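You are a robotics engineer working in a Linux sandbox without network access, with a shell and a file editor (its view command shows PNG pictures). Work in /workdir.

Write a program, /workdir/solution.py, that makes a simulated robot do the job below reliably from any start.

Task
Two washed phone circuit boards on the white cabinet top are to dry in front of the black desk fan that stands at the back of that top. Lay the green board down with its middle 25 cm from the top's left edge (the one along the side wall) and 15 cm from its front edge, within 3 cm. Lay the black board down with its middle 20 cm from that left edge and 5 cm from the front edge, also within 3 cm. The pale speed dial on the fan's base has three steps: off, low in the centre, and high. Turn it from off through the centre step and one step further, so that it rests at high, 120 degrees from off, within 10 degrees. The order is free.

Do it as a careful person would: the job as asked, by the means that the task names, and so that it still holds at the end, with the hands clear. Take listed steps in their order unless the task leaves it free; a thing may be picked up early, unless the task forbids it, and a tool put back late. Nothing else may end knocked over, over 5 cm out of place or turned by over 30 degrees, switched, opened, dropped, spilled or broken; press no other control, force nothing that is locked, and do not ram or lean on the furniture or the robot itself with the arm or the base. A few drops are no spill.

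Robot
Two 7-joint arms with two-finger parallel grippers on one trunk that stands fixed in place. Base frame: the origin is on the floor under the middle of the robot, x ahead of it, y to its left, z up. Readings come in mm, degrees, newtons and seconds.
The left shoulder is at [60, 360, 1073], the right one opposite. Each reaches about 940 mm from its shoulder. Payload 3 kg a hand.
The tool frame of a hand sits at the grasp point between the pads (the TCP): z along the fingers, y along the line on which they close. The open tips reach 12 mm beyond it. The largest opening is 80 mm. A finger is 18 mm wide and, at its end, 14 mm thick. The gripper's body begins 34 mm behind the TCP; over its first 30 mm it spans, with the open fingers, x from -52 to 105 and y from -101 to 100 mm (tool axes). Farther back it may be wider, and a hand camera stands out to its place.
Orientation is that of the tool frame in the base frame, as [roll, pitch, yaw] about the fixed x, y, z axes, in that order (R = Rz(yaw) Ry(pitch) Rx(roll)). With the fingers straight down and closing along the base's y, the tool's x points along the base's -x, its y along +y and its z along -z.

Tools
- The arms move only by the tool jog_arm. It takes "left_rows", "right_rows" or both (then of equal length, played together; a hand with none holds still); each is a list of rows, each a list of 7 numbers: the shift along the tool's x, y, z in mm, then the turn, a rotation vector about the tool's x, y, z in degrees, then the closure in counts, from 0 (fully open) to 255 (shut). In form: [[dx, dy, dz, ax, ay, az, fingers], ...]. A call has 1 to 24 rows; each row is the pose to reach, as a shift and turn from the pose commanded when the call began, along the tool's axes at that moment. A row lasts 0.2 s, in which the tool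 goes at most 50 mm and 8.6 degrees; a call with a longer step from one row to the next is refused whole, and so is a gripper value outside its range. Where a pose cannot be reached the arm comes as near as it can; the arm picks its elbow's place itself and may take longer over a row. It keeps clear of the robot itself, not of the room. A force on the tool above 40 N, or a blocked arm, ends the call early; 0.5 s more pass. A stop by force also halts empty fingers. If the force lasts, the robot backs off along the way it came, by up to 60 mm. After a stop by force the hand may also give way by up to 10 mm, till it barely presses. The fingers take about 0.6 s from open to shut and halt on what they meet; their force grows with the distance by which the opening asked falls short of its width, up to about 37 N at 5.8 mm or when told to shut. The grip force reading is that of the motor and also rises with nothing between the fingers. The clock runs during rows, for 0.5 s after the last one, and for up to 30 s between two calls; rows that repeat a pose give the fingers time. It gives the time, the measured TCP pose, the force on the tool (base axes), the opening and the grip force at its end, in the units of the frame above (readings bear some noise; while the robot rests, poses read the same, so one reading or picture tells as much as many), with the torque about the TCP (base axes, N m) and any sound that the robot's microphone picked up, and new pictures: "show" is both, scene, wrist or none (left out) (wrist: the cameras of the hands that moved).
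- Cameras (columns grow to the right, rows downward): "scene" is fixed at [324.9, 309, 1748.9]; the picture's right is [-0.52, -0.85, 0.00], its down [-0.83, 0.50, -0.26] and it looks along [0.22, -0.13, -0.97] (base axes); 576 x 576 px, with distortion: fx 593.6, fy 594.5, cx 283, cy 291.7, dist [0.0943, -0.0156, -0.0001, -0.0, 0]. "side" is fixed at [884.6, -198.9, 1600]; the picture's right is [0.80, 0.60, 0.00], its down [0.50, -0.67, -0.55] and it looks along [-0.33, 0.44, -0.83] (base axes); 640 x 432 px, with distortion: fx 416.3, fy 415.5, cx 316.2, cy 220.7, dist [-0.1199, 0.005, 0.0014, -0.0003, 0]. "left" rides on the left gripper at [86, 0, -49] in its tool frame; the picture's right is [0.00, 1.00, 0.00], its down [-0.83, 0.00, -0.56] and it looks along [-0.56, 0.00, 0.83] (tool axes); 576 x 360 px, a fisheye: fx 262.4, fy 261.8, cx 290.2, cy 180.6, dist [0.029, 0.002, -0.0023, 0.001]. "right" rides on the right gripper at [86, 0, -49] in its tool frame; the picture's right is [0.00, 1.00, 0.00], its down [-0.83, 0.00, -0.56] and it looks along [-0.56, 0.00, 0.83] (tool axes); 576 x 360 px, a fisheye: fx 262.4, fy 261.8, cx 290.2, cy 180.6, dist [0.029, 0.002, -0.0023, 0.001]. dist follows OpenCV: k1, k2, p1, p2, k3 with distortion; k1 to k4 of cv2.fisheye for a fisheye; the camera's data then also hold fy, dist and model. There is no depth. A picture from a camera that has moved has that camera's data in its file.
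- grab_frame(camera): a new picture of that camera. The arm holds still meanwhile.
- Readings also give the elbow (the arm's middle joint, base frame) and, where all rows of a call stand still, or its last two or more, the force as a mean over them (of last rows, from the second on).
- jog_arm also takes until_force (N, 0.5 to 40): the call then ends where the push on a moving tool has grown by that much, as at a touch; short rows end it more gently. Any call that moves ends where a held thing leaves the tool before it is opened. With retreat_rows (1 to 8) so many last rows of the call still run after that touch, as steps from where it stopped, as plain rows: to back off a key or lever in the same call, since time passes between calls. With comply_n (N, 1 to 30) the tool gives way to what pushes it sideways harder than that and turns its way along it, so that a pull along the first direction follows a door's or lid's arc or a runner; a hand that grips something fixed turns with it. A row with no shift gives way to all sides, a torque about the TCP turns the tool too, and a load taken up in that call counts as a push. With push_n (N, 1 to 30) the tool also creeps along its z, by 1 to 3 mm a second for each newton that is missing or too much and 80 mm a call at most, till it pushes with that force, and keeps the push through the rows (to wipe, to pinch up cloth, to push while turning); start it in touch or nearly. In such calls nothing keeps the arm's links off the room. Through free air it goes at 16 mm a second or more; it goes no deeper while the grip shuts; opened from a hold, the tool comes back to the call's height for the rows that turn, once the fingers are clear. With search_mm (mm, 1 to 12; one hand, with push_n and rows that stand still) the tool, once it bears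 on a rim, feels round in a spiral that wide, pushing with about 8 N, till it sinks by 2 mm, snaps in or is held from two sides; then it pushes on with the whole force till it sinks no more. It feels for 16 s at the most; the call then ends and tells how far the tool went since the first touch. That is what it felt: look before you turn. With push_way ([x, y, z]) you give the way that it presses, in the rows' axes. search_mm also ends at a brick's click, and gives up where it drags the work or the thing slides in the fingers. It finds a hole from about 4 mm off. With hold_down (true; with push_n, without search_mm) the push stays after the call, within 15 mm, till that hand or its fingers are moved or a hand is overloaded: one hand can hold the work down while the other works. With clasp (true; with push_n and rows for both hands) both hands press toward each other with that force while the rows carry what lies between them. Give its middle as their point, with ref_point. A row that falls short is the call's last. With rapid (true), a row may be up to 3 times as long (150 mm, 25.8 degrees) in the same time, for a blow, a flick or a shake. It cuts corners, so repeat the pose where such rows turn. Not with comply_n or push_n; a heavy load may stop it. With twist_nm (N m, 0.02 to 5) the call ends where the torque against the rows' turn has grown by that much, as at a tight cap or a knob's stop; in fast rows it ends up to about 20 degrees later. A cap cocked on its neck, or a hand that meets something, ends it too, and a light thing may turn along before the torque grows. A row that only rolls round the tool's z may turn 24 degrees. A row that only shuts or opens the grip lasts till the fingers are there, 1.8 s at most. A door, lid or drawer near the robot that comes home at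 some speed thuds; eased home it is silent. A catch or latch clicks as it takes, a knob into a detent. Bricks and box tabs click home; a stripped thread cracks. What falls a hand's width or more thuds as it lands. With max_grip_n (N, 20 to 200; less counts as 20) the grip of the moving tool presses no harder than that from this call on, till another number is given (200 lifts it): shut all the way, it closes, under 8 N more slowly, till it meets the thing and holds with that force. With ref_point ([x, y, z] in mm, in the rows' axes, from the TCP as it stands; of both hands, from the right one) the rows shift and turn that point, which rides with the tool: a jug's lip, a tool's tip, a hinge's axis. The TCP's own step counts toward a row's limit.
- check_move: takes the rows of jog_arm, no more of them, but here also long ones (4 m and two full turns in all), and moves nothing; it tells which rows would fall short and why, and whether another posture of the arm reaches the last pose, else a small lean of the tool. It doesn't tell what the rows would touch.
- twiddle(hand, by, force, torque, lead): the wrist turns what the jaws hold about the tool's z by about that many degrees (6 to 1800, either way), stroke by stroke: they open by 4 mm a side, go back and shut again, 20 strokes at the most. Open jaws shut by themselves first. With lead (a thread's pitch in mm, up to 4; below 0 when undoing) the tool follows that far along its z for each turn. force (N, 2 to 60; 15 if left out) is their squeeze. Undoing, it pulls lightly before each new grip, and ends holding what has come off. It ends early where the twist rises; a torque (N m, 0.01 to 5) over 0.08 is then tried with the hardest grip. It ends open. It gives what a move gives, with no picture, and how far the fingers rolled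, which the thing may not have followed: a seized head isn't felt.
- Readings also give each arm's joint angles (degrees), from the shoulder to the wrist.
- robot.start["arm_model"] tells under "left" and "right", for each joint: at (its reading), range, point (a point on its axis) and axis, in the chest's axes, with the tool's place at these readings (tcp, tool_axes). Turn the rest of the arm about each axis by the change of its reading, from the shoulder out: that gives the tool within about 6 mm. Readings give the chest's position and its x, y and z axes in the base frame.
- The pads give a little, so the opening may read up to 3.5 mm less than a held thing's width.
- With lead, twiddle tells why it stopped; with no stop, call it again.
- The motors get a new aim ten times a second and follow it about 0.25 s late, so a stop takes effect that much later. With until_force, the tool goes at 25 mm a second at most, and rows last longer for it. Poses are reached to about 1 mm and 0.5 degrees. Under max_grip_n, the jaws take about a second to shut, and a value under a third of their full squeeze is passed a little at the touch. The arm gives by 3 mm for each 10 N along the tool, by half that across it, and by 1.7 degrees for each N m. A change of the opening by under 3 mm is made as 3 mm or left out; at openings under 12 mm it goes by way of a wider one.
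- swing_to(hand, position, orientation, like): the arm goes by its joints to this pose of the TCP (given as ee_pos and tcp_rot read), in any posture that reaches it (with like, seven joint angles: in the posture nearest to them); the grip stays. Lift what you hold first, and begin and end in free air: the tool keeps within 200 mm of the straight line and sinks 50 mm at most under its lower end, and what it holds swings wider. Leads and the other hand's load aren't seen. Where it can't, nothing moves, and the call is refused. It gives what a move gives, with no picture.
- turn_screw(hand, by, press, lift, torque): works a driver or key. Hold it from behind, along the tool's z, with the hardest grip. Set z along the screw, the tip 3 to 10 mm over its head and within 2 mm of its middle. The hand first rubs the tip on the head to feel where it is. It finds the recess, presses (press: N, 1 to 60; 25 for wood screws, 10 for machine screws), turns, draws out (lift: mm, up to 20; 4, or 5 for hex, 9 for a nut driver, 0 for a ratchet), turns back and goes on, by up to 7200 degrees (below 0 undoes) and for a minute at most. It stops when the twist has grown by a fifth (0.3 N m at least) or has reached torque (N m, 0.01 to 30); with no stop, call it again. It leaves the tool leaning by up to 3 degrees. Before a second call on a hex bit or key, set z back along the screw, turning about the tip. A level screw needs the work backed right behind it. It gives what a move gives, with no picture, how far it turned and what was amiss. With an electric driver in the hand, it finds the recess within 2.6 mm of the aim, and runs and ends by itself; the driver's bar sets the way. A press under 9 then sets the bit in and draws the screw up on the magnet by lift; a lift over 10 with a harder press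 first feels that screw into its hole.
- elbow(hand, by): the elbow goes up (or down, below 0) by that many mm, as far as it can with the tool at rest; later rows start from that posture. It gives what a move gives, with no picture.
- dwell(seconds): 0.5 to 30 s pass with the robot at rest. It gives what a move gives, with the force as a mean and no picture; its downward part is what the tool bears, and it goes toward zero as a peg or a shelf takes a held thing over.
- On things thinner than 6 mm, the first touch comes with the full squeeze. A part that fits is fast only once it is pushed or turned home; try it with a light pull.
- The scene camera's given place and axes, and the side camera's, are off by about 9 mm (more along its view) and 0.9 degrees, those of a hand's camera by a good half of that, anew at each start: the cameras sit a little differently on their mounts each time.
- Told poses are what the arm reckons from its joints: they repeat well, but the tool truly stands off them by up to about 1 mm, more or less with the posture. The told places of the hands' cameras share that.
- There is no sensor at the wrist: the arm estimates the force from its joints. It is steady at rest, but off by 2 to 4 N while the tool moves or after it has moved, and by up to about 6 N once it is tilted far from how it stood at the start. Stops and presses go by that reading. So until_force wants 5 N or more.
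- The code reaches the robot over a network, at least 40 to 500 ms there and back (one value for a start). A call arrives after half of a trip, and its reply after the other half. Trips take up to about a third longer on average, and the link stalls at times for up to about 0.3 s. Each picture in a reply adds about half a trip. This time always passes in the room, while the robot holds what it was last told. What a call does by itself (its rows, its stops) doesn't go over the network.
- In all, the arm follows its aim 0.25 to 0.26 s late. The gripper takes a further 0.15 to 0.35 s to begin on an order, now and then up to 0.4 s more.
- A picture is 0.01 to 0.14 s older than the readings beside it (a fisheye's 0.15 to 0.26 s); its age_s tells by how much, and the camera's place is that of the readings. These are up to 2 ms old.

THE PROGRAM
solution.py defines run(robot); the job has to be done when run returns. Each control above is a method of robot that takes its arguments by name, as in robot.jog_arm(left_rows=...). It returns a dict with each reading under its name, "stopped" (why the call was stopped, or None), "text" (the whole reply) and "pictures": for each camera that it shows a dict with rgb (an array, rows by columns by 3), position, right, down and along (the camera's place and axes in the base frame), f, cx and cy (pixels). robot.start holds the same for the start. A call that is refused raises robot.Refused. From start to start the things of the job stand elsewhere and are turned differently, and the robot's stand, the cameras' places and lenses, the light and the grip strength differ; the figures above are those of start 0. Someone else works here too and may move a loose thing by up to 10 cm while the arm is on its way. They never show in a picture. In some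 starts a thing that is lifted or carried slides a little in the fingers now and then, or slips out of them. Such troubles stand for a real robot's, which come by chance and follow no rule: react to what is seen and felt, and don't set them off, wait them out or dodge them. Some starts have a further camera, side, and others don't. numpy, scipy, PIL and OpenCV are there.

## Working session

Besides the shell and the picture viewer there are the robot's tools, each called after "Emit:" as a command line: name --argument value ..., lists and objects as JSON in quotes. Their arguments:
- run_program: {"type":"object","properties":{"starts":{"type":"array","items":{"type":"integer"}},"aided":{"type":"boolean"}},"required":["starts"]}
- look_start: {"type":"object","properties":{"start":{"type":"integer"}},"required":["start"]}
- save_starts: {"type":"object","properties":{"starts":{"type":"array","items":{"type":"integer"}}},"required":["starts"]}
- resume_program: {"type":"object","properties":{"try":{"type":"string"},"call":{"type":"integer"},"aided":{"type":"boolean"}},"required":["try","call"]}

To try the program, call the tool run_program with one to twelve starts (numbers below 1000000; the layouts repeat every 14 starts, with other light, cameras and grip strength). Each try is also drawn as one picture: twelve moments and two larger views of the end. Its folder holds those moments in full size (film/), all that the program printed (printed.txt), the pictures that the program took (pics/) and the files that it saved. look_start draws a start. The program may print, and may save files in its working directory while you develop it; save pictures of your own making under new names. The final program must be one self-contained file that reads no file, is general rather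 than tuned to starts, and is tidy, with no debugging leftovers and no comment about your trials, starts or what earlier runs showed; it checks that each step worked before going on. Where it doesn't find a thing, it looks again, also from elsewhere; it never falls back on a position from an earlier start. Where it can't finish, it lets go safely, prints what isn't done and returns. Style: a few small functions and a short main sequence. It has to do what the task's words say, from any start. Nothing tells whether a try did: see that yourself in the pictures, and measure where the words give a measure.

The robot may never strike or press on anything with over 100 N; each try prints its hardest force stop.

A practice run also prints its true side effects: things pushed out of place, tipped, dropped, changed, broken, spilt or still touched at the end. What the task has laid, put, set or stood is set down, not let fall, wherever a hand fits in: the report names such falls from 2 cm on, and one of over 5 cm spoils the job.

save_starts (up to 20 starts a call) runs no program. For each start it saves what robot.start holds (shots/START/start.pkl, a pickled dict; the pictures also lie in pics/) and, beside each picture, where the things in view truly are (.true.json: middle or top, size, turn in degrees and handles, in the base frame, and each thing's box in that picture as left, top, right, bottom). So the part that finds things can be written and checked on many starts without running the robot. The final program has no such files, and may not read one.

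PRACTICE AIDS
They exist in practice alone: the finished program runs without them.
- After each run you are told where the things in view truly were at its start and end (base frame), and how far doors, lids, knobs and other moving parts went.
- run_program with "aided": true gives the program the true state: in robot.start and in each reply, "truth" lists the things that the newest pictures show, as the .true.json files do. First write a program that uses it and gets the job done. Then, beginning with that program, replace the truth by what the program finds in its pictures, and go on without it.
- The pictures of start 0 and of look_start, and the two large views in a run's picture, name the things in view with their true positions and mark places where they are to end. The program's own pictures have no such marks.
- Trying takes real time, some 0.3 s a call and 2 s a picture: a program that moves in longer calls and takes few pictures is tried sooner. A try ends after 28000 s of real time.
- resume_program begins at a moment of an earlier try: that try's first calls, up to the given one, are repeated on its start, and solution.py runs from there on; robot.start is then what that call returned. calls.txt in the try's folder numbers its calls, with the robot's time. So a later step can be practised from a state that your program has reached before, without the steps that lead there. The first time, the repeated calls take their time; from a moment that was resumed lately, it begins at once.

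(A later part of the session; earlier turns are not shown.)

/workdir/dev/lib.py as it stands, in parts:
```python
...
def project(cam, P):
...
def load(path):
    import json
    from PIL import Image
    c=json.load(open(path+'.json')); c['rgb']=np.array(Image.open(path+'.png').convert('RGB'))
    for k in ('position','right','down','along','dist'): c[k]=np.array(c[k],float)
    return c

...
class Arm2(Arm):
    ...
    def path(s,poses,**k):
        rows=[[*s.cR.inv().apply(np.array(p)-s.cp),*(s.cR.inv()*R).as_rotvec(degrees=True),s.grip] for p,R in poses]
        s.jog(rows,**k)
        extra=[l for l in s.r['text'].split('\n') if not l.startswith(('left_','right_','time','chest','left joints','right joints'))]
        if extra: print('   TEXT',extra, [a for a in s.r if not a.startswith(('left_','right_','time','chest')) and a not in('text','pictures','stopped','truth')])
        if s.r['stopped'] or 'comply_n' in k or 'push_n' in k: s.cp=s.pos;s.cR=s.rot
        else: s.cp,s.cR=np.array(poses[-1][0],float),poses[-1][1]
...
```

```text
truly, at the start (base frame, mm): water-damaged green board middle [691.0, 102.0, 802.0], turned -7.0 degrees; spares cabinet top top [650.0, 190.0, 800.0], turned -90.0 degrees; water-damaged black board middle [599.0, 132.0, 802.0], turned -147.0 degrees; desk fan speed dial middle [837.0, 353.0, 847.0], turned to 0.0 degrees (shut 0.0, open 120.0); clear beaker middle [595.0, -95.0, 853.0], turned -90.0 degrees; antistatic brush middle [518.0, -1.0, 804.0], turned -86.0 degrees; spray bottle trigger middle [618.0, 484.0, 1025.0], turned to -0.0 degrees (shut 0.0, open 20.0); grey tool pot middle [700.0, -110.0, 840.0], turned -90.0 degrees; flux remover spray middle [630.0, 450.0, 935.0], turned -70.0 degrees; bath start key middle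 [729.0, -26.0, 850.0], slid to -0.0 (shut 0.0, open 2.0); blue opening pick middle [588.0, -215.0, 750.0], turned -81.0 degrees; bath lid middle [808.0, 0.0, 915.0], turned to -0.0 degrees (shut 0.0, open 105.0); blue opening pick middle [629.0, -214.0, 750.0], turned -100.0 degrees; ultrasonic bath middle [802.0, 0.0, 855.0], turned -90.0 degrees; blue opening pick middle [669.0, -214.0, 750.0], turned -95.0 degrees; batteries drawer middle [664.0, 8.0, 677.0], slid to 0.0 (shut 0.0, open 340.0)
truly, at the end (base frame, mm): water-damaged green board middle [691.0, 102.0, 802.0], turned -7.0 degrees; spares cabinet top top [650.0, 190.0, 800.0], turned -90.0 degrees; water-damaged black board middle [599.0, 132.0, 802.0], turned -147.0 degrees; desk fan speed dial middle [837.0, 353.0, 847.0], turned to 0.0 degrees (shut 0.0, open 120.0); antistatic brush middle [518.0, -1.0, 804.0], turned -86.0 degrees; bath start key middle [729.0, -26.0, 850.0], slid to -0.0 (shut 0.0, open 2.0); clear beaker middle [595.0, -95.0, 853.0], turned -90.0 degrees; bath lid middle [808.0, 0.0, 915.0], turned to -0.0 degrees (shut 0.0, open 105.0); ultrasonic bath middle [802.0, 0.0, 855.0], turned -90.0 degrees; yellow microfibre cloth middle [824.0, 182.0, 801.0], its own corners [[751.0, 252.0, 804.0], [755.0, 115.0, 801.0], [892.0, 114.0, 804.0], [889.0, 252.0, 801.0]], 100% lying open; batteries drawer middle [664.0, 8.0, 677.0], slid to 0.0 (shut 0.0, open 340.0); grey tool pot middle [700.0, -110.0, 840.0], turned -90.0 degrees; flux remover spray middle [630.0, 450.0, 935.0], turned -70.0 degrees; dial middle [950.0, 165.0, 848.0], turned to 0.0 degrees (shut 0.0, open 355.0); kitchen timer middle [950.0, 165.0, 817.0], turned -90.0 degrees; spray bottle trigger middle [618.0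, 484.0, 1025.0], turned to -0.0 degrees (shut 0.0, open 20.0)
truly, parts that move: desk fan speed dial turns from 0 (shut) to 120 (open) degrees: 0 at the start, 0 to 0 on the way, 0 at the end; spray bottle trigger turns from 0 (shut) to 20 (open) degrees: -0 at the start, -0 to -0 on the way, -0 at the end; bath start key slides from 0 (shut) to 2 (open) mm: -0 at the start, -0 to -0 on the way, -0 at the end; bath lid turns from 0 (shut) to 105 (open) degrees: -0 at the start, -0 to -0 on the way, -0 at the end; batteries drawer slides from 0 (shut) to 340 (open) mm: 0 at the start, 0 to 0 on the way, 0 at the end; warmer switch slides from 0 (shut) to 16 (open) mm: -0 at the start, -0 to -0 on the way, -0 at the end; desk fan vanes turns from 0 (shut) to 180 (open) degrees: 0 at the start, 0 to 0 on the way, 0 at the end; dial turns from 0 (shut) to 355 (open) degrees: 0 at the start, 0 to 0 on the way, 0 at the end

start 6: the program ran to its end; ended at 40 s after 21 calls; force stops 0; side effects: none; picture: runs/005_start6/film.png
truly, at the start (base frame, mm): water-damaged green board middle [662.0, 131.0, 802.0], turned 178.0 degrees; spares cabinet top top [600.0, 190.0, 800.0], turned -90.0 degrees; water-damaged black board middle [540.0, 101.0, 802.0], turned 26.0 degrees; desk fan speed dial middle [787.0, 353.0, 847.0], turned to 0.0 degrees (shut 0.0, open 120.0); spray bottle trigger middle [567.0, 484.0, 1025.0], turned to -0.0 degrees (shut 0.0, open 20.0); flux remover spray middle [580.0, 450.0, 935.0], turned -70.0 degrees; clear beaker middle [545.0, -95.0, 853.0], turned -90.0 degrees; antistatic brush middle [468.0, -1.0, 804.0], turned -86.0 degrees; desk fan vanes middle [815.0, 360.0, 1065.0], turned to 0.0 degrees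 (shut 0.0, open 180.0); grey tool pot middle [650.0, -110.0, 840.0], turned -90.0 degrees; bath start key middle [679.0, -26.0, 850.0], slid to -0.0 (shut 0.0, open 2.0); desk fan middle [855.0, 371.0, 999.0], turned -75.0 degrees; bath lid middle [758.0, 0.0, 915.0], turned to -0.0 degrees (shut 0.0, open 105.0); blue opening pick middle [538.0, -215.0, 750.0], turned -81.0 degrees; blue opening pick middle [579.0, -214.0, 750.0], turned -100.0 degrees; ultrasonic bath middle [752.0, 0.0, 855.0], turned -90.0 degrees
truly, at the end (base frame, mm): water-damaged green board middle [662.0, 131.0, 802.0], turned 178.0 degrees; spares cabinet top top [600.0, 190.0, 800.0], turned -90.0 degrees; water-damaged black board middle [540.0, 101.0, 802.0], turned 26.0 degrees; desk fan speed dial middle [787.0, 353.0, 847.0], turned to 0.0 degrees (shut 0.0, open 120.0); antistatic brush middle [468.0, -1.0, 804.0], turned -86.0 degrees; bath start key middle [679.0, -26.0, 850.0], slid to -0.0 (shut 0.0, open 2.0); clear beaker middle [545.0, -95.0, 853.0], turned -90.0 degrees; bath lid middle [758.0, 0.0, 915.0], turned to -0.0 degrees (shut 0.0, open 105.0); ultrasonic bath middle [752.0, 0.0, 855.0], turned -90.0 degrees; grey tool pot middle [650.0, -110.0, 840.0], turned -90.0 degrees; batteries drawer middle [614.0, 8.0, 677.0], slid to 0.0 (shut 0.0, open 340.0); yellow microfibre cloth middle [774.0, 182.0, 801.0], its own corners [[701.0, 252.0, 804.0], [705.0, 115.0, 801.0], [842.0, 115.0, 804.0], [839.0, 252.0, 801.0]], 100% lying open; flux remover spray middle [580.0, 450.0, 935.0], turned -70.0 degrees; blue opening pick middle [538.0, -215.0, 750.0], turned -81.0 degrees; blue opening pick middle [579.0, -214.0, 750.0], turned -100.0 degrees; blue opening pick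 middle [619.0, -214.0, 750.0], turned -95.0 degrees
truly, parts that move: desk fan speed dial turns from 0 (shut) to 120 (open) degrees: 0 at the start, 0 to 0 on the way, 0 at the end; spray bottle trigger turns from 0 (shut) to 20 (open) degrees: -0 at the start, -0 to -0 on the way, -0 at the end; desk fan vanes turns from 0 (shut) to 180 (open) degrees: 0 at the start, 0 to 0 on the way, 0 at the end; bath start key slides from 0 (shut) to 2 (open) mm: -0 at the start, -0 to -0 on the way, -0 at the end; bath lid turns from 0 (shut) to 105 (open) degrees: -0 at the start, -0 to -0 on the way, -0 at the end; warmer switch slides from 0 (shut) to 16 (open) mm: -0 at the start, -0 to -0 on the way, -0 at the end; dial turns from 0 (shut) to 355 (open) degrees: 0 at the start, 0 to 0 on the way, 0 at the end; batteries drawer slides from 0 (shut) to 340 (open) mm: 0 at the start, 0 to 0 on the way, 0 at the end

start 7: the program ran to its end; ended at 58 s after 21 calls; force stops 0; side effects: none; picture: runs/005_start7/film.png
truly, at the start (base frame, mm): water-damaged green board middle [648.0, 173.0, 802.0], turned -94.0 degrees; spares cabinet top top [600.0, 190.0, 800.0], turned -90.0 degrees; water-damaged black board middle [544.0, 136.0, 802.0], turned 175.0 degrees; desk fan speed dial middle [787.0, 353.0, 847.0], turned to 0.0 degrees (shut 0.0, open 120.0); spray bottle trigger middle [568.0, 484.0, 1025.0], turned to -0.0 degrees (shut 0.0, open 20.0); flux remover spray middle [580.0, 450.0, 935.0], turned -70.0 degrees; bath start key middle [679.0, -26.0, 850.0], slid to -0.0 (shut 0.0, open 2.0); clear beaker middle [545.0, -95.0, 853.0], turned -90.0 degrees; bath lid middle [758.0, 0.0, 915.0], turned to -0.0 degrees (shut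 0.0, open 105.0); grey tool pot middle [650.0, -110.0, 840.0], turned -90.0 degrees; ultrasonic bath middle [752.0, 0.0, 855.0], turned -90.0 degrees; antistatic brush middle [468.0, -1.0, 804.0], turned -86.0 degrees; blue opening pick middle [579.0, -214.0, 750.0], turned -100.0 degrees; blue opening pick middle [619.0, -214.0, 750.0], turned -95.0 degrees; blue opening pick middle [538.0, -215.0, 750.0], turned -81.0 degrees; desk fan vanes middle [815.0, 360.0, 1065.0], turned to 0.0 degrees (shut 0.0, open 180.0)
truly, at the end (base frame, mm): water-damaged green board middle [648.0, 173.0, 802.0], turned -94.0 degrees; spares cabinet top top [600.0, 190.0, 800.0], turned -90.0 degrees; water-damaged black board middle [544.0, 136.0, 802.0], turned 175.0 degrees; desk fan speed dial middle [787.0, 353.0, 847.0], turned to 0.0 degrees (shut 0.0, open 120.0); antistatic brush middle [468.0, -1.0, 804.0], turned -86.0 degrees; bath start key middle [679.0, -26.0, 850.0], slid to -0.0 (shut 0.0, open 2.0); clear beaker middle [545.0, -95.0, 853.0], turned -90.0 degrees; bath lid middle [758.0, 0.0, 915.0], turned to -0.0 degrees (shut 0.0, open 105.0); ultrasonic bath middle [752.0, 0.0, 855.0], turned -90.0 degrees; yellow microfibre cloth middle [774.0, 182.0, 801.0], its own corners [[701.0, 252.0, 804.0], [705.0, 115.0, 801.0], [842.0, 114.0, 804.0], [839.0, 252.0, 801.0]], 100% lying open; batteries drawer middle [614.0, 8.0, 677.0], slid to 0.0 (shut 0.0, open 340.0); grey tool pot middle [650.0, -110.0, 840.0], turned -90.0 degrees; flux remover spray middle [580.0, 450.0, 935.0], turned -70.0 degrees; dial middle [900.0, 165.0, 848.0], turned to 0.0 degrees (shut 0.0, open 355.0); kitchen timer middle [900.0, 165.0, 817.0], turned -90.0 degrees; desk fan vanes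 middle [815.0, 360.0, 1065.0], turned to 0.0 degrees (shut 0.0, open 180.0)
truly, parts that move: desk fan speed dial turns from 0 (shut) to 120 (open) degrees: 0 at the start, 0 to 0 on the way, 0 at the end; spray bottle trigger turns from 0 (shut) to 20 (open) degrees: -0 at the start, -0 to -0 on the way, -0 at the end; bath start key slides from 0 (shut) to 2 (open) mm: -0 at the start, -0 to -0 on the way, -0 at the end; bath lid turns from 0 (shut) to 105 (open) degrees: -0 at the start, -0 to -0 on the way, -0 at the end; desk fan vanes turns from 0 (shut) to 180 (open) degrees: 0 at the start, 0 to 0 on the way, 0 at the end; warmer switch slides from 0 (shut) to 16 (open) mm: -0 at the start, -0 to -0 on the way, -0 at the end; dial turns from 0 (shut) to 355 (open) degrees: 0 at the start, 0 to 0 on the way, 0 at the end; batteries drawer slides from 0 (shut) to 340 (open) mm: 0 at the start, 0 to 0 on the way, 0 at the end

start 8: the program ran to its end; ended at 41 s after 21 calls; force stops 0; side effects: none; picture: runs/005_start8/film.png
truly, at the start (base frame, mm): water-damaged green board middle [686.0, 111.0, 802.0], turned 20.0 degrees; spares cabinet top top [650.0, 190.0, 800.0], turned -90.0 degrees; water-damaged black board middle [549.0, 132.0, 802.0], turned -60.0 degrees; desk fan speed dial middle [837.0, 353.0, 847.0], turned to 0.0 degrees (shut 0.0, open 120.0); antistatic brush middle [518.0, -1.0, 804.0], turned -86.0 degrees; clear beaker middle [595.0, -95.0, 853.0], turned -90.0 degrees; spray bottle trigger middle [617.0, 484.0, 1025.0], turned to -0.0 degrees (shut 0.0, open 20.0); flux remover spray middle [630.0, 450.0, 935.0], turned -70.0 degrees; grey tool pot middle [700.0, -110.0, 840.0], turned -90.0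 degrees; bath start key middle [729.0, -26.0, 850.0], slid to -0.0 (shut 0.0, open 2.0); blue opening pick middle [588.0, -215.0, 750.0], turned -81.0 degrees; blue opening pick middle [629.0, -214.0, 750.0], turned -100.0 degrees; bath lid middle [808.0, 0.0, 915.0], turned to -0.0 degrees (shut 0.0, open 105.0); blue opening pick middle [669.0, -214.0, 750.0], turned -95.0 degrees; ultrasonic bath middle [802.0, 0.0, 855.0], turned -90.0 degrees
truly, at the end (base frame, mm): water-damaged green board middle [686.0, 111.0, 802.0], turned 20.0 degrees; spares cabinet top top [650.0, 190.0, 800.0], turned -90.0 degrees; water-damaged black board middle [549.0, 132.0, 802.0], turned -60.0 degrees; desk fan speed dial middle [837.0, 353.0, 847.0], turned to 0.0 degrees (shut 0.0, open 120.0); antistatic brush middle [518.0, -1.0, 804.0], turned -86.0 degrees; clear beaker middle [595.0, -95.0, 853.0], turned -90.0 degrees; bath start key middle [729.0, -26.0, 850.0], slid to -0.0 (shut 0.0, open 2.0); batteries drawer middle [664.0, 8.0, 677.0], slid to 0.0 (shut 0.0, open 340.0); bath lid middle [808.0, 0.0, 915.0], turned to -0.0 degrees (shut 0.0, open 105.0); ultrasonic bath middle [802.0, 0.0, 855.0], turned -90.0 degrees; grey tool pot middle [700.0, -110.0, 840.0], turned -90.0 degrees; yellow microfibre cloth middle [824.0, 182.0, 801.0], its own corners [[751.0, 252.0, 804.0], [755.0, 115.0, 801.0], [892.0, 115.0, 804.0], [889.0, 252.0, 801.0]], 100% lying open; flux remover spray middle [630.0, 450.0, 935.0], turned -70.0 degrees; spray bottle trigger middle [617.0, 484.0, 1025.0], turned to -0.0 degrees (shut 0.0, open 20.0); blue opening pick middle [588.0, -215.0, 750.0], turned -81.0 degrees; blue opening pick middle [629.0, -214.0, 750.0], turned -100.0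 degrees
truly, parts that move: desk fan speed dial turns from 0 (shut) to 120 (open) degrees: 0 at the start, 0 to 0 on the way, 0 at the end; spray bottle trigger turns from 0 (shut) to 20 (open) degrees: -0 at the start, -0 to -0 on the way, -0 at the end; bath start key slides from 0 (shut) to 2 (open) mm: -0 at the start, -0 to -0 on the way, -0 at the end; bath lid turns from 0 (shut) to 105 (open) degrees: -0 at the start, -0 to -0 on the way, -0 at the end; warmer switch slides from 0 (shut) to 16 (open) mm: -0 at the start, -0 to -0 on the way, -0 at the end; desk fan vanes turns from 0 (shut) to 180 (open) degrees: 0 at the start, 0 to 0 on the way, 0 at the end; dial turns from 0 (shut) to 355 (open) degrees: 0 at the start, 0 to 0 on the way, 0 at the end; batteries drawer slides from 0 (shut) to 340 (open) mm: 0 at the start, 0 to 0 on the way, 0 at the end

start 9: the program ran to its end; ended at 46 s after 21 calls; force stops 0; side effects: none; picture: runs/005_start9/film.png
truly, at the start (base frame, mm): water-damaged green board middle [607.0, 75.0, 802.0], turned 114.0 degrees; spares cabinet top top [600.0, 190.0, 800.0], turned -90.0 degrees; water-damaged black board middle [502.0, 113.0, 802.0], turned -145.0 degrees; desk fan speed dial middle [787.0, 353.0, 847.0], turned to 0.0 degrees (shut 0.0, open 120.0); bath lid middle [758.0, 0.0, 915.0], turned to -0.0 degrees (shut 0.0, open 105.0); spray bottle trigger middle [567.0, 484.0, 1025.0], turned to -0.0 degrees (shut 0.0, open 20.0); flux remover spray middle [580.0, 450.0, 935.0], turned -70.0 degrees; bath start key middle [679.0, -26.0, 850.0], slid to -0.0 (shut 0.0, open 2.0); ultrasonic bath middle [752.0, 0.0, 855.0], turned -90.0 degrees; grey tool pot middle [650.0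, -110.0, 840.0], turned -90.0 degrees; clear beaker middle [545.0, -95.0, 853.0], turned -90.0 degrees; antistatic brush middle [468.0, -1.0, 804.0], turned -86.0 degrees; yellow microfibre cloth middle [774.0, 182.0, 801.0], its own corners [[701.0, 252.0, 804.0], [705.0, 115.0, 801.0], [842.0, 115.0, 804.0], [839.0, 252.0, 801.0]], 100% lying open; ultrasonic bath plug middle [1013.0, -70.0, 950.0], turned -90.0 degrees; spare charging board middle [890.0, -314.0, 1010.0], turned -91.0 degrees; dial middle [900.0, 165.0, 848.0], turned to 0.0 degrees (shut 0.0, open 355.0)
truly, at the end (base frame, mm): water-damaged green board middle [607.0, 75.0, 802.0], turned 114.0 degrees; spares cabinet top top [600.0, 190.0, 800.0], turned -90.0 degrees; water-damaged black board middle [502.0, 113.0, 802.0], turned -145.0 degrees; desk fan speed dial middle [787.0, 353.0, 847.0], turned to 0.0 degrees (shut 0.0, open 120.0); antistatic brush middle [468.0, -1.0, 804.0], turned -86.0 degrees; clear beaker middle [545.0, -95.0, 853.0], turned -90.0 degrees; bath start key middle [679.0, -26.0, 850.0], slid to -0.0 (shut 0.0, open 2.0); grey tool pot middle [650.0, -110.0, 840.0], turned -90.0 degrees; batteries drawer middle [614.0, 8.0, 677.0], slid to 0.0 (shut 0.0, open 340.0); bath lid middle [758.0, 0.0, 915.0], turned to -0.0 degrees (shut 0.0, open 105.0); ultrasonic bath middle [752.0, 0.0, 855.0], turned -90.0 degrees; yellow microfibre cloth middle [774.0, 182.0, 801.0], its own corners [[701.0, 252.0, 804.0], [705.0, 115.0, 801.0], [842.0, 115.0, 804.0], [839.0, 252.0, 801.0]], 100% lying open; flux remover spray middle [580.0, 450.0, 935.0], turned -70.0 degrees; blue opening pick middle [538.0, -215.0, 750.0], turned -81.0 degrees; blue opening pick middle [579.0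, -214.0, 750.0], turned -100.0 degrees; blue opening pick middle [619.0, -214.0, 750.0], turned -95.0 degrees
truly, parts that move: desk fan speed dial turns from 0 (shut) to 120 (open) degrees: 0 at the start, 0 to 0 on the way, 0 at the end; bath lid turns from 0 (shut) to 105 (open) degrees: -0 at the start, -0 to -0 on the way, -0 at the end; spray bottle trigger turns from 0 (shut) to 20 (open) degrees: -0 at the start, -0 to -0 on the way, -0 at the end; bath start key slides from 0 (shut) to 2 (open) mm: -0 at the start, -0 to -0 on the way, -0 at the end; dial turns from 0 (shut) to 355 (open) degrees: 0 at the start, 0 to 0 on the way, 0 at the end; desk fan vanes turns from 0 (shut) to 180 (open) degrees: 0 at the start, 0 to 0 on the way, 0 at the end; warmer switch slides from 0 (shut) to 16 (open) mm: -0 at the start, -0 to -0 on the way, -0 at the end; batteries drawer slides from 0 (shut) to 340 (open) mm: 0 at the start, 0 to 0 on the way, 0 at the end

start 10: the program ran to its end; ended at 41 s after 21 calls; force stops 0; side effects: none; picture: runs/005_start10/film.png
truly, at the start (base frame, mm): water-damaged green board middle [653.0, 126.0, 802.0], turned 56.0 degrees; spares cabinet top top [600.0, 190.0, 800.0], turned -90.0 degrees; water-damaged black board middle [555.0, 129.0, 802.0], turned 55.0 degrees; desk fan speed dial middle [787.0, 353.0, 847.0], turned to 0.0 degrees (shut 0.0, open 120.0); bath start key middle [679.0, -26.0, 850.0], slid to -0.0 (shut 0.0, open 2.0); bath lid middle [758.0, 0.0, 915.0], turned to -0.0 degrees (shut 0.0, open 105.0); grey tool pot middle [650.0, -110.0, 840.0], turned -90.0 degrees; spray bottle trigger middle [567.0, 484.0, 1025.0], turned to -0.0 degrees (shut 0.0, open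 20.0); clear beaker middle [545.0, -95.0, 853.0], turned -90.0 degrees; ultrasonic bath middle [752.0, 0.0, 855.0], turned -90.0 degrees; flux remover spray middle [580.0, 450.0, 935.0], turned -70.0 degrees; antistatic brush middle [468.0, -1.0, 804.0], turned -86.0 degrees; blue opening pick middle [619.0, -214.0, 750.0], turned -95.0 degrees; blue opening pick middle [579.0, -214.0, 750.0], turned -100.0 degrees; blue opening pick middle [538.0, -215.0, 750.0], turned -81.0 degrees; batteries drawer middle [614.0, 8.0, 677.0], slid to 0.0 (shut 0.0, open 340.0)
truly, at the end (base frame, mm): water-damaged green board middle [653.0, 126.0, 802.0], turned 56.0 degrees; spares cabinet top top [600.0, 190.0, 800.0], turned -90.0 degrees; water-damaged black board middle [555.0, 129.0, 802.0], turned 55.0 degrees; desk fan speed dial middle [787.0, 353.0, 847.0], turned to 0.0 degrees (shut 0.0, open 120.0); antistatic brush middle [468.0, -1.0, 804.0], turned -86.0 degrees; bath start key middle [679.0, -26.0, 850.0], slid to -0.0 (shut 0.0, open 2.0); clear beaker middle [545.0, -95.0, 853.0], turned -90.0 degrees; bath lid middle [758.0, 0.0, 915.0], turned to -0.0 degrees (shut 0.0, open 105.0); ultrasonic bath middle [752.0, 0.0, 855.0], turned -90.0 degrees; yellow microfibre cloth middle [774.0, 182.0, 801.0], its own corners [[701.0, 252.0, 804.0], [705.0, 115.0, 801.0], [842.0, 115.0, 804.0], [839.0, 252.0, 801.0]], 100% lying open; grey tool pot middle [650.0, -110.0, 840.0], turned -90.0 degrees; batteries drawer middle [614.0, 8.0, 677.0], slid to 0.0 (shut 0.0, open 340.0); flux remover spray middle [580.0, 450.0, 935.0], turned -70.0 degrees; dial middle [900.0, 165.0, 848.0], turned to 0.0 degrees (shut 0.0, open 355.0); kitchen timer middle [900.0, 165.0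, 817.0], turned -90.0 degrees; bath cleaning tablet middle [917.0, 93.0, 807.0], turned -90.0 degrees
truly, parts that move: desk fan speed dial turns from 0 (shut) to 120 (open) degrees: 0 at the start, 0 to 0 on the way, 0 at the end; bath start key slides from 0 (shut) to 2 (open) mm: -0 at the start, -0 to -0 on the way, -0 at the end; bath lid turns from 0 (shut) to 105 (open) degrees: -0 at the start, -0 to -0 on the way, -0 at the end; spray bottle trigger turns from 0 (shut) to 20 (open) degrees: -0 at the start, -0 to -0 on the way, -0 at the end; batteries drawer slides from 0 (shut) to 340 (open) mm: 0 at the start, 0 to 0 on the way, 0 at the end; desk fan vanes turns from 0 (shut) to 180 (open) degrees: 0 at the start, 0 to 0 on the way, 0 at the end; warmer switch slides from 0 (shut) to 16 (open) mm: -0 at the start, -0 to -0 on the way, -0 at the end; dial turns from 0 (shut) to 355 (open) degrees: 0 at the start, 0 to 0 on the way, 0 at the end

start 11: the program ran to its end; ended at 52 s after 21 calls; force stops 0; side effects: none; picture: runs/005_start11/film.png
truly, at the start (base frame, mm): water-damaged green board middle [620.0, 120.0, 802.0], turned -90.0 degrees; spares cabinet top top [600.0, 190.0, 800.0], turned -90.0 degrees; water-damaged black board middle [549.0, 89.0, 802.0], turned 121.0 degrees; desk fan speed dial middle [787.0, 353.0, 847.0], turned to 0.0 degrees (shut 0.0, open 120.0); flux remover spray middle [580.0, 450.0, 935.0], turned -70.0 degrees; clear beaker middle [545.0, -95.0, 853.0], turned -90.0 degrees; antistatic brush middle [468.0, -1.0, 804.0], turned -86.0 degrees; desk fan vanes middle [815.0, 360.0, 1065.0], turned to 0.0 degrees (shut 0.0, open 180.0); grey tool pot middle [650.0, -110.0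, 840.0], turned -90.0 degrees; bath start key middle [679.0, -26.0, 850.0], slid to -0.0 (shut 0.0, open 2.0); desk fan middle [855.0, 371.0, 999.0], turned -75.0 degrees; bath lid middle [758.0, 0.0, 915.0], turned to -0.0 degrees (shut 0.0, open 105.0); blue opening pick middle [538.0, -215.0, 750.0], turned -81.0 degrees; yellow microfibre cloth middle [774.0, 182.0, 801.0], its own corners [[701.0, 252.0, 804.0], [705.0, 115.0, 801.0], [842.0, 114.0, 804.0], [839.0, 252.0, 801.0]], 100% lying open; blue opening pick middle [579.0, -214.0, 750.0], turned -100.0 degrees; ultrasonic bath middle [752.0, 0.0, 855.0], turned -90.0 degrees
truly, at the end (base frame, mm): water-damaged green board middle [620.0, 120.0, 802.0], turned -90.0 degrees; spares cabinet top top [600.0, 190.0, 800.0], turned -90.0 degrees; water-damaged black board middle [549.0, 89.0, 802.0], turned 121.0 degrees; desk fan speed dial middle [787.0, 353.0, 847.0], turned to 0.0 degrees (shut 0.0, open 120.0); antistatic brush middle [468.0, -1.0, 804.0], turned -86.0 degrees; bath start key middle [679.0, -26.0, 850.0], slid to -0.0 (shut 0.0, open 2.0); clear beaker middle [545.0, -95.0, 853.0], turned -90.0 degrees; bath lid middle [758.0, 0.0, 915.0], turned to -0.0 degrees (shut 0.0, open 105.0); ultrasonic bath middle [752.0, 0.0, 855.0], turned -90.0 degrees; grey tool pot middle [650.0, -110.0, 840.0], turned -90.0 degrees; batteries drawer middle [614.0, 8.0, 677.0], slid to 0.0 (shut 0.0, open 340.0); yellow microfibre cloth middle [774.0, 182.0, 801.0], its own corners [[701.0, 252.0, 804.0], [705.0, 115.0, 801.0], [842.0, 114.0, 804.0], [839.0, 252.0, 801.0]], 100% lying open; blue opening pick middle [538.0, -215.0, 750.0], turned -81.0 degrees; blue opening pick middle [579.0, -214.0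, 750.0], turned -100.0 degrees; blue opening pick middle [619.0, -214.0, 750.0], turned -95.0 degrees; flux remover spray middle [580.0, 450.0, 935.0], turned -70.0 degrees
truly, parts that move: desk fan speed dial turns from 0 (shut) to 120 (open) degrees: 0 at the start, 0 to 0 on the way, 0 at the end; desk fan vanes turns from 0 (shut) to 180 (open) degrees: 0 at the start, 0 to 0 on the way, 0 at the end; bath start key slides from 0 (shut) to 2 (open) mm: -0 at the start, -0 to -0 on the way, -0 at the end; bath lid turns from 0 (shut) to 105 (open) degrees: -0 at the start, -0 to -0 on the way, -0 at the end; warmer switch slides from 0 (shut) to 16 (open) mm: -0 at the start, -0 to -0 on the way, -0 at the end; spray bottle trigger turns from 0 (shut) to 20 (open) degrees: -0 at the start, -0 to -0 on the way, -0 at the end; dial turns from 0 (shut) to 355 (open) degrees: 0 at the start, 0 to 0 on the way, 0 at the end; batteries drawer slides from 0 (shut) to 340 (open) mm: 0 at the start, 0 to 0 on the way, 0 at the end

start 13: the program ran to its end; ended at 46 s after 21 calls; force stops 0; side effects: none; picture: runs/005_start13/film.png
truly, at the start (base frame, mm): water-damaged green board middle [651.0, 116.0, 802.0], turned -8.0 degrees; spares cabinet top top [600.0, 190.0, 800.0], turned -90.0 degrees; water-damaged black board middle [495.0, 150.0, 802.0], turned 9.0 degrees; desk fan speed dial middle [787.0, 353.0, 847.0], turned to 0.0 degrees (shut 0.0, open 120.0); spray bottle trigger middle [568.0, 484.0, 1025.0], turned to -0.0 degrees (shut 0.0, open 20.0); clear beaker middle [545.0, -95.0, 853.0], turned -90.0 degrees; bath start key middle [679.0, -26.0, 850.0], slid to -0.0 (shut 0.0, open 2.0); flux remover spray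 middle [580.0, 450.0, 935.0], turned -70.0 degrees; antistatic brush middle [468.0, -1.0, 804.0], turned -86.0 degrees; bath lid middle [758.0, 0.0, 915.0], turned to -0.0 degrees (shut 0.0, open 105.0); grey tool pot middle [650.0, -110.0, 840.0], turned -90.0 degrees; ultrasonic bath middle [752.0, 0.0, 855.0], turned -90.0 degrees; blue opening pick middle [538.0, -215.0, 750.0], turned -81.0 degrees; blue opening pick middle [579.0, -214.0, 750.0], turned -100.0 degrees; batteries drawer middle [614.0, 8.0, 677.0], slid to 0.0 (shut 0.0, open 340.0); yellow microfibre cloth middle [774.0, 182.0, 801.0], its own corners [[701.0, 252.0, 804.0], [705.0, 115.0, 801.0], [842.0, 114.0, 804.0], [839.0, 252.0, 801.0]], 100% lying open
truly, at the end (base frame, mm): water-damaged green board middle [651.0, 116.0, 802.0], turned -8.0 degrees; spares cabinet top top [600.0, 190.0, 800.0], turned -90.0 degrees; water-damaged black board middle [516.0, 90.0, 802.0], turned 5.0 degrees; desk fan speed dial middle [787.0, 353.0, 847.0], turned to 0.0 degrees (shut 0.0, open 120.0); antistatic brush middle [468.0, -1.0, 804.0], turned -86.0 degrees; clear beaker middle [545.0, -95.0, 853.0], turned -90.0 degrees; bath start key middle [679.0, -26.0, 850.0], slid to -0.0 (shut 0.0, open 2.0); batteries drawer middle [614.0, 8.0, 677.0], slid to 0.0 (shut 0.0, open 340.0); yellow microfibre cloth middle [774.0, 182.0, 801.0], its own corners [[701.0, 252.0, 804.0], [705.0, 115.0, 801.0], [842.0, 114.0, 804.0], [839.0, 252.0, 801.0]], 100% lying open; bath lid middle [758.0, 0.0, 915.0], turned to -0.0 degrees (shut 0.0, open 105.0); ultrasonic bath middle [752.0, 0.0, 855.0], turned -90.0 degrees; flux remover spray middle [580.0, 450.0, 935.0], turned -70.0 degrees; grey tool pot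 middle [650.0, -110.0, 840.0], turned -90.0 degrees; blue opening pick middle [538.0, -215.0, 750.0], turned -81.0 degrees; blue opening pick middle [579.0, -214.0, 750.0], turned -100.0 degrees; warmer switch middle [537.0, -436.0, 783.0], slid to -0.0 (shut 0.0, open 16.0)
truly, parts that move: desk fan speed dial turns from 0 (shut) to 120 (open) degrees: 0 at the start, 0 to 0 on the way, 0 at the end; spray bottle trigger turns from 0 (shut) to 20 (open) degrees: -0 at the start, -0 to -0 on the way, -0 at the end; bath start key slides from 0 (shut) to 2 (open) mm: -0 at the start, -0 to -0 on the way, -0 at the end; bath lid turns from 0 (shut) to 105 (open) degrees: -0 at the start, -0 to -0 on the way, -0 at the end; batteries drawer slides from 0 (shut) to 340 (open) mm: 0 at the start, 0 to 0 on the way, 0 at the end; warmer switch slides from 0 (shut) to 16 (open) mm: -0 at the start, -0 to -0 on the way, -0 at the end; desk fan vanes turns from 0 (shut) to 180 (open) degrees: 0 at the start, 0 to 0 on the way, 0 at the end; dial turns from 0 (shut) to 355 (open) degrees: 0 at the start, 0 to 0 on the way, 0 at the end

start 17: the program ran to its end; ended at 48 s after 21 calls; force stops 0; side effects: none; picture: runs/005_start17/film.png
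truly, at the start (base frame, mm): water-damaged green board middle [763.0, 139.0, 802.0], turned -115.0 degrees; spares cabinet top top [700.0, 190.0, 800.0], turned -90.0 degrees; water-damaged black board middle [661.0, 167.0, 802.0], turned 140.0 degrees; desk fan speed dial middle [887.0, 353.0, 847.0], turned to 0.0 degrees (shut 0.0, open 120.0); clear beaker middle [645.0, -95.0, 853.0], turned -90.0 degrees; bath start key middle [779.0, -26.0, 850.0], slid to -0.0 (shut 0.0, open 2.0); antistatic brush middle [568.0, -1.0, 804.0], turned -86.0 degrees; bath lid middle [858.0, 0.0, 915.0], turned to -0.0 degrees (shut 0.0, open 105.0); grey tool pot middle [750.0, -110.0, 840.0], turned -90.0 degrees; ultrasonic bath middle [852.0, 0.0, 855.0], turned -90.0 degrees; flux remover spray middle [680.0, 450.0, 935.0], turned -70.0 degrees; batteries drawer middle [714.0, 8.0, 677.0], slid to 0.0 (shut 0.0, open 340.0); blue opening pick middle [638.0, -215.0, 750.0], turned -81.0 degrees; blue opening pick middle [679.0, -214.0, 750.0], turned -100.0 degrees; blue opening pick middle [719.0, -214.0, 750.0], turned -95.0 degrees; yellow microfibre cloth middle [874.0, 182.0, 801.0], its own corners [[801.0, 252.0, 804.0], [805.0, 115.0, 801.0], [942.0, 115.0, 804.0], [939.0, 252.0, 801.0]], 100% lying open
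truly, at the end (base frame, mm): water-damaged green board middle [763.0, 139.0, 802.0], turned -115.0 degrees; spares cabinet top top [700.0, 190.0, 800.0], turned -90.0 degrees; water-damaged black board middle [661.0, 167.0, 802.0], turned 140.0 degrees; desk fan speed dial middle [887.0, 353.0, 847.0], turned to 0.0 degrees (shut 0.0, open 120.0); antistatic brush middle [568.0, -1.0, 804.0], turned -86.0 degrees; bath start key middle [779.0, -26.0, 850.0], slid to -0.0 (shut 0.0, open 2.0); yellow microfibre cloth middle [874.0, 182.0, 801.0], its own corners [[801.0, 252.0, 804.0], [805.0, 115.0, 801.0], [942.0, 115.0, 804.0], [939.0, 252.0, 801.0]], 100% lying open; bath lid middle [858.0, 0.0, 915.0], turned to -0.0 degrees (shut 0.0, open 105.0); ultrasonic bath middle [852.0, 0.0, 855.0], turned -90.0 degrees; clear beaker middle [645.0, -95.0, 853.0], turned -90.0 degrees; flux remover spray middle [680.0, 450.0, 935.0], turned -70.0 degrees; batteries drawer middle [714.0, 8.0, 677.0], slid to 0.0 (shut 0.0, open 340.0); grey tool pot middle [750.0, -110.0, 840.0], turned -90.0 degrees; dial middle [1000.0, 165.0, 848.0], turned to 0.0 degrees (shut 0.0, open 355.0); kitchen timer middle [1000.0, 165.0, 817.0], turned -90.0 degrees; desk fan vanes middle [915.0, 360.0, 1065.0], turned to 0.0 degrees (shut 0.0, open 180.0)
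truly, parts that move: desk fan speed dial turns from 0 (shut) to 120 (open) degrees: 0 at the start, 0 to 0 on the way, 0 at the end; bath start key slides from 0 (shut) to 2 (open) mm: -0 at the start, -0 to -0 on the way, -0 at the end; bath lid turns from 0 (shut) to 105 (open) degrees: -0 at the start, -0 to -0 on the way, -0 at the end; batteries drawer slides from 0 (shut) to 340 (open) mm: 0 at the start, 0 to 0 on the way, 0 at the end; spray bottle trigger turns from 0 (shut) to 20 (open) degrees: -0 at the start, -0 to -0 on the way, -0 at the end; desk fan vanes turns from 0 (shut) to 180 (open) degrees: 0 at the start, 0 to 0 on the way, 0 at the end; dial turns from 0 (shut) to 355 (open) degrees: 0 at the start, 0 to 0 on the way, 0 at the end; screens drawer slides from 0 (shut) to 340 (open) mm: 0 at the start, 0 to 0 on the way, 0 at the end
```

```bash
cd /workdir
cat > dev/data.py <<'E'
import sys,glob,json; sys.path.insert(0,'dev')
from lib import load
import numpy as np
from scipy.spatial.transform import Rotation as Rot
RUNS=sorted(glob.glob('runs/005_start*'),key=lambda s:int(s.split('start')[1]))
def get(run):
    J=json.load(open(glob.glob(run+'/**/log.json',recursive=True)[0]))
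    fs=sorted(glob.glob(run+'/pics/*_left.png'))[1:]
    assert len(fs)==len(J['log'])
    V={}
    for f,l in zip(fs,J['log']):
        c=load(f[:-4]);c['tcp']=np.array(l['pos']);c['tool']=Rot.from_euler('xyz',l['rot'],degrees=True);c['opening']=l['op']
        c['truth']={t['name']:t for t in J['start']};c['truth'].update({t['name']:t for t in l['truth']});V[l['tag']]=c
    return V
def dx(V): return V['A0']['truth']['spares cabinet top']['top'][0]-600
E
python3 - <<'E'
import sys; sys.path.insert(0,'dev')
from data import *; from lib import *
from PIL import Image
ims=[]
for r in RUNS:
    V=get(r);c=V['B1'];d=dx(V)
    X,Y=np.meshgrid(np.arange(380+d,960+d,1.4),np.arange(-200,600,1.4),indexing='ij')
    p=project(c,np.stack([X,Y,0*X+802],-1)).astype(np.float32)
    ims.append(cv2.remap(c['rgb'],p,None,cv2.INTER_LINEAR))
Image.fromarray(np.vstack([np.hstack(ims[i:i+3]) for i in (0,3,6,9)])).save('pics/t.png')
E
```

```text
(no output)
```

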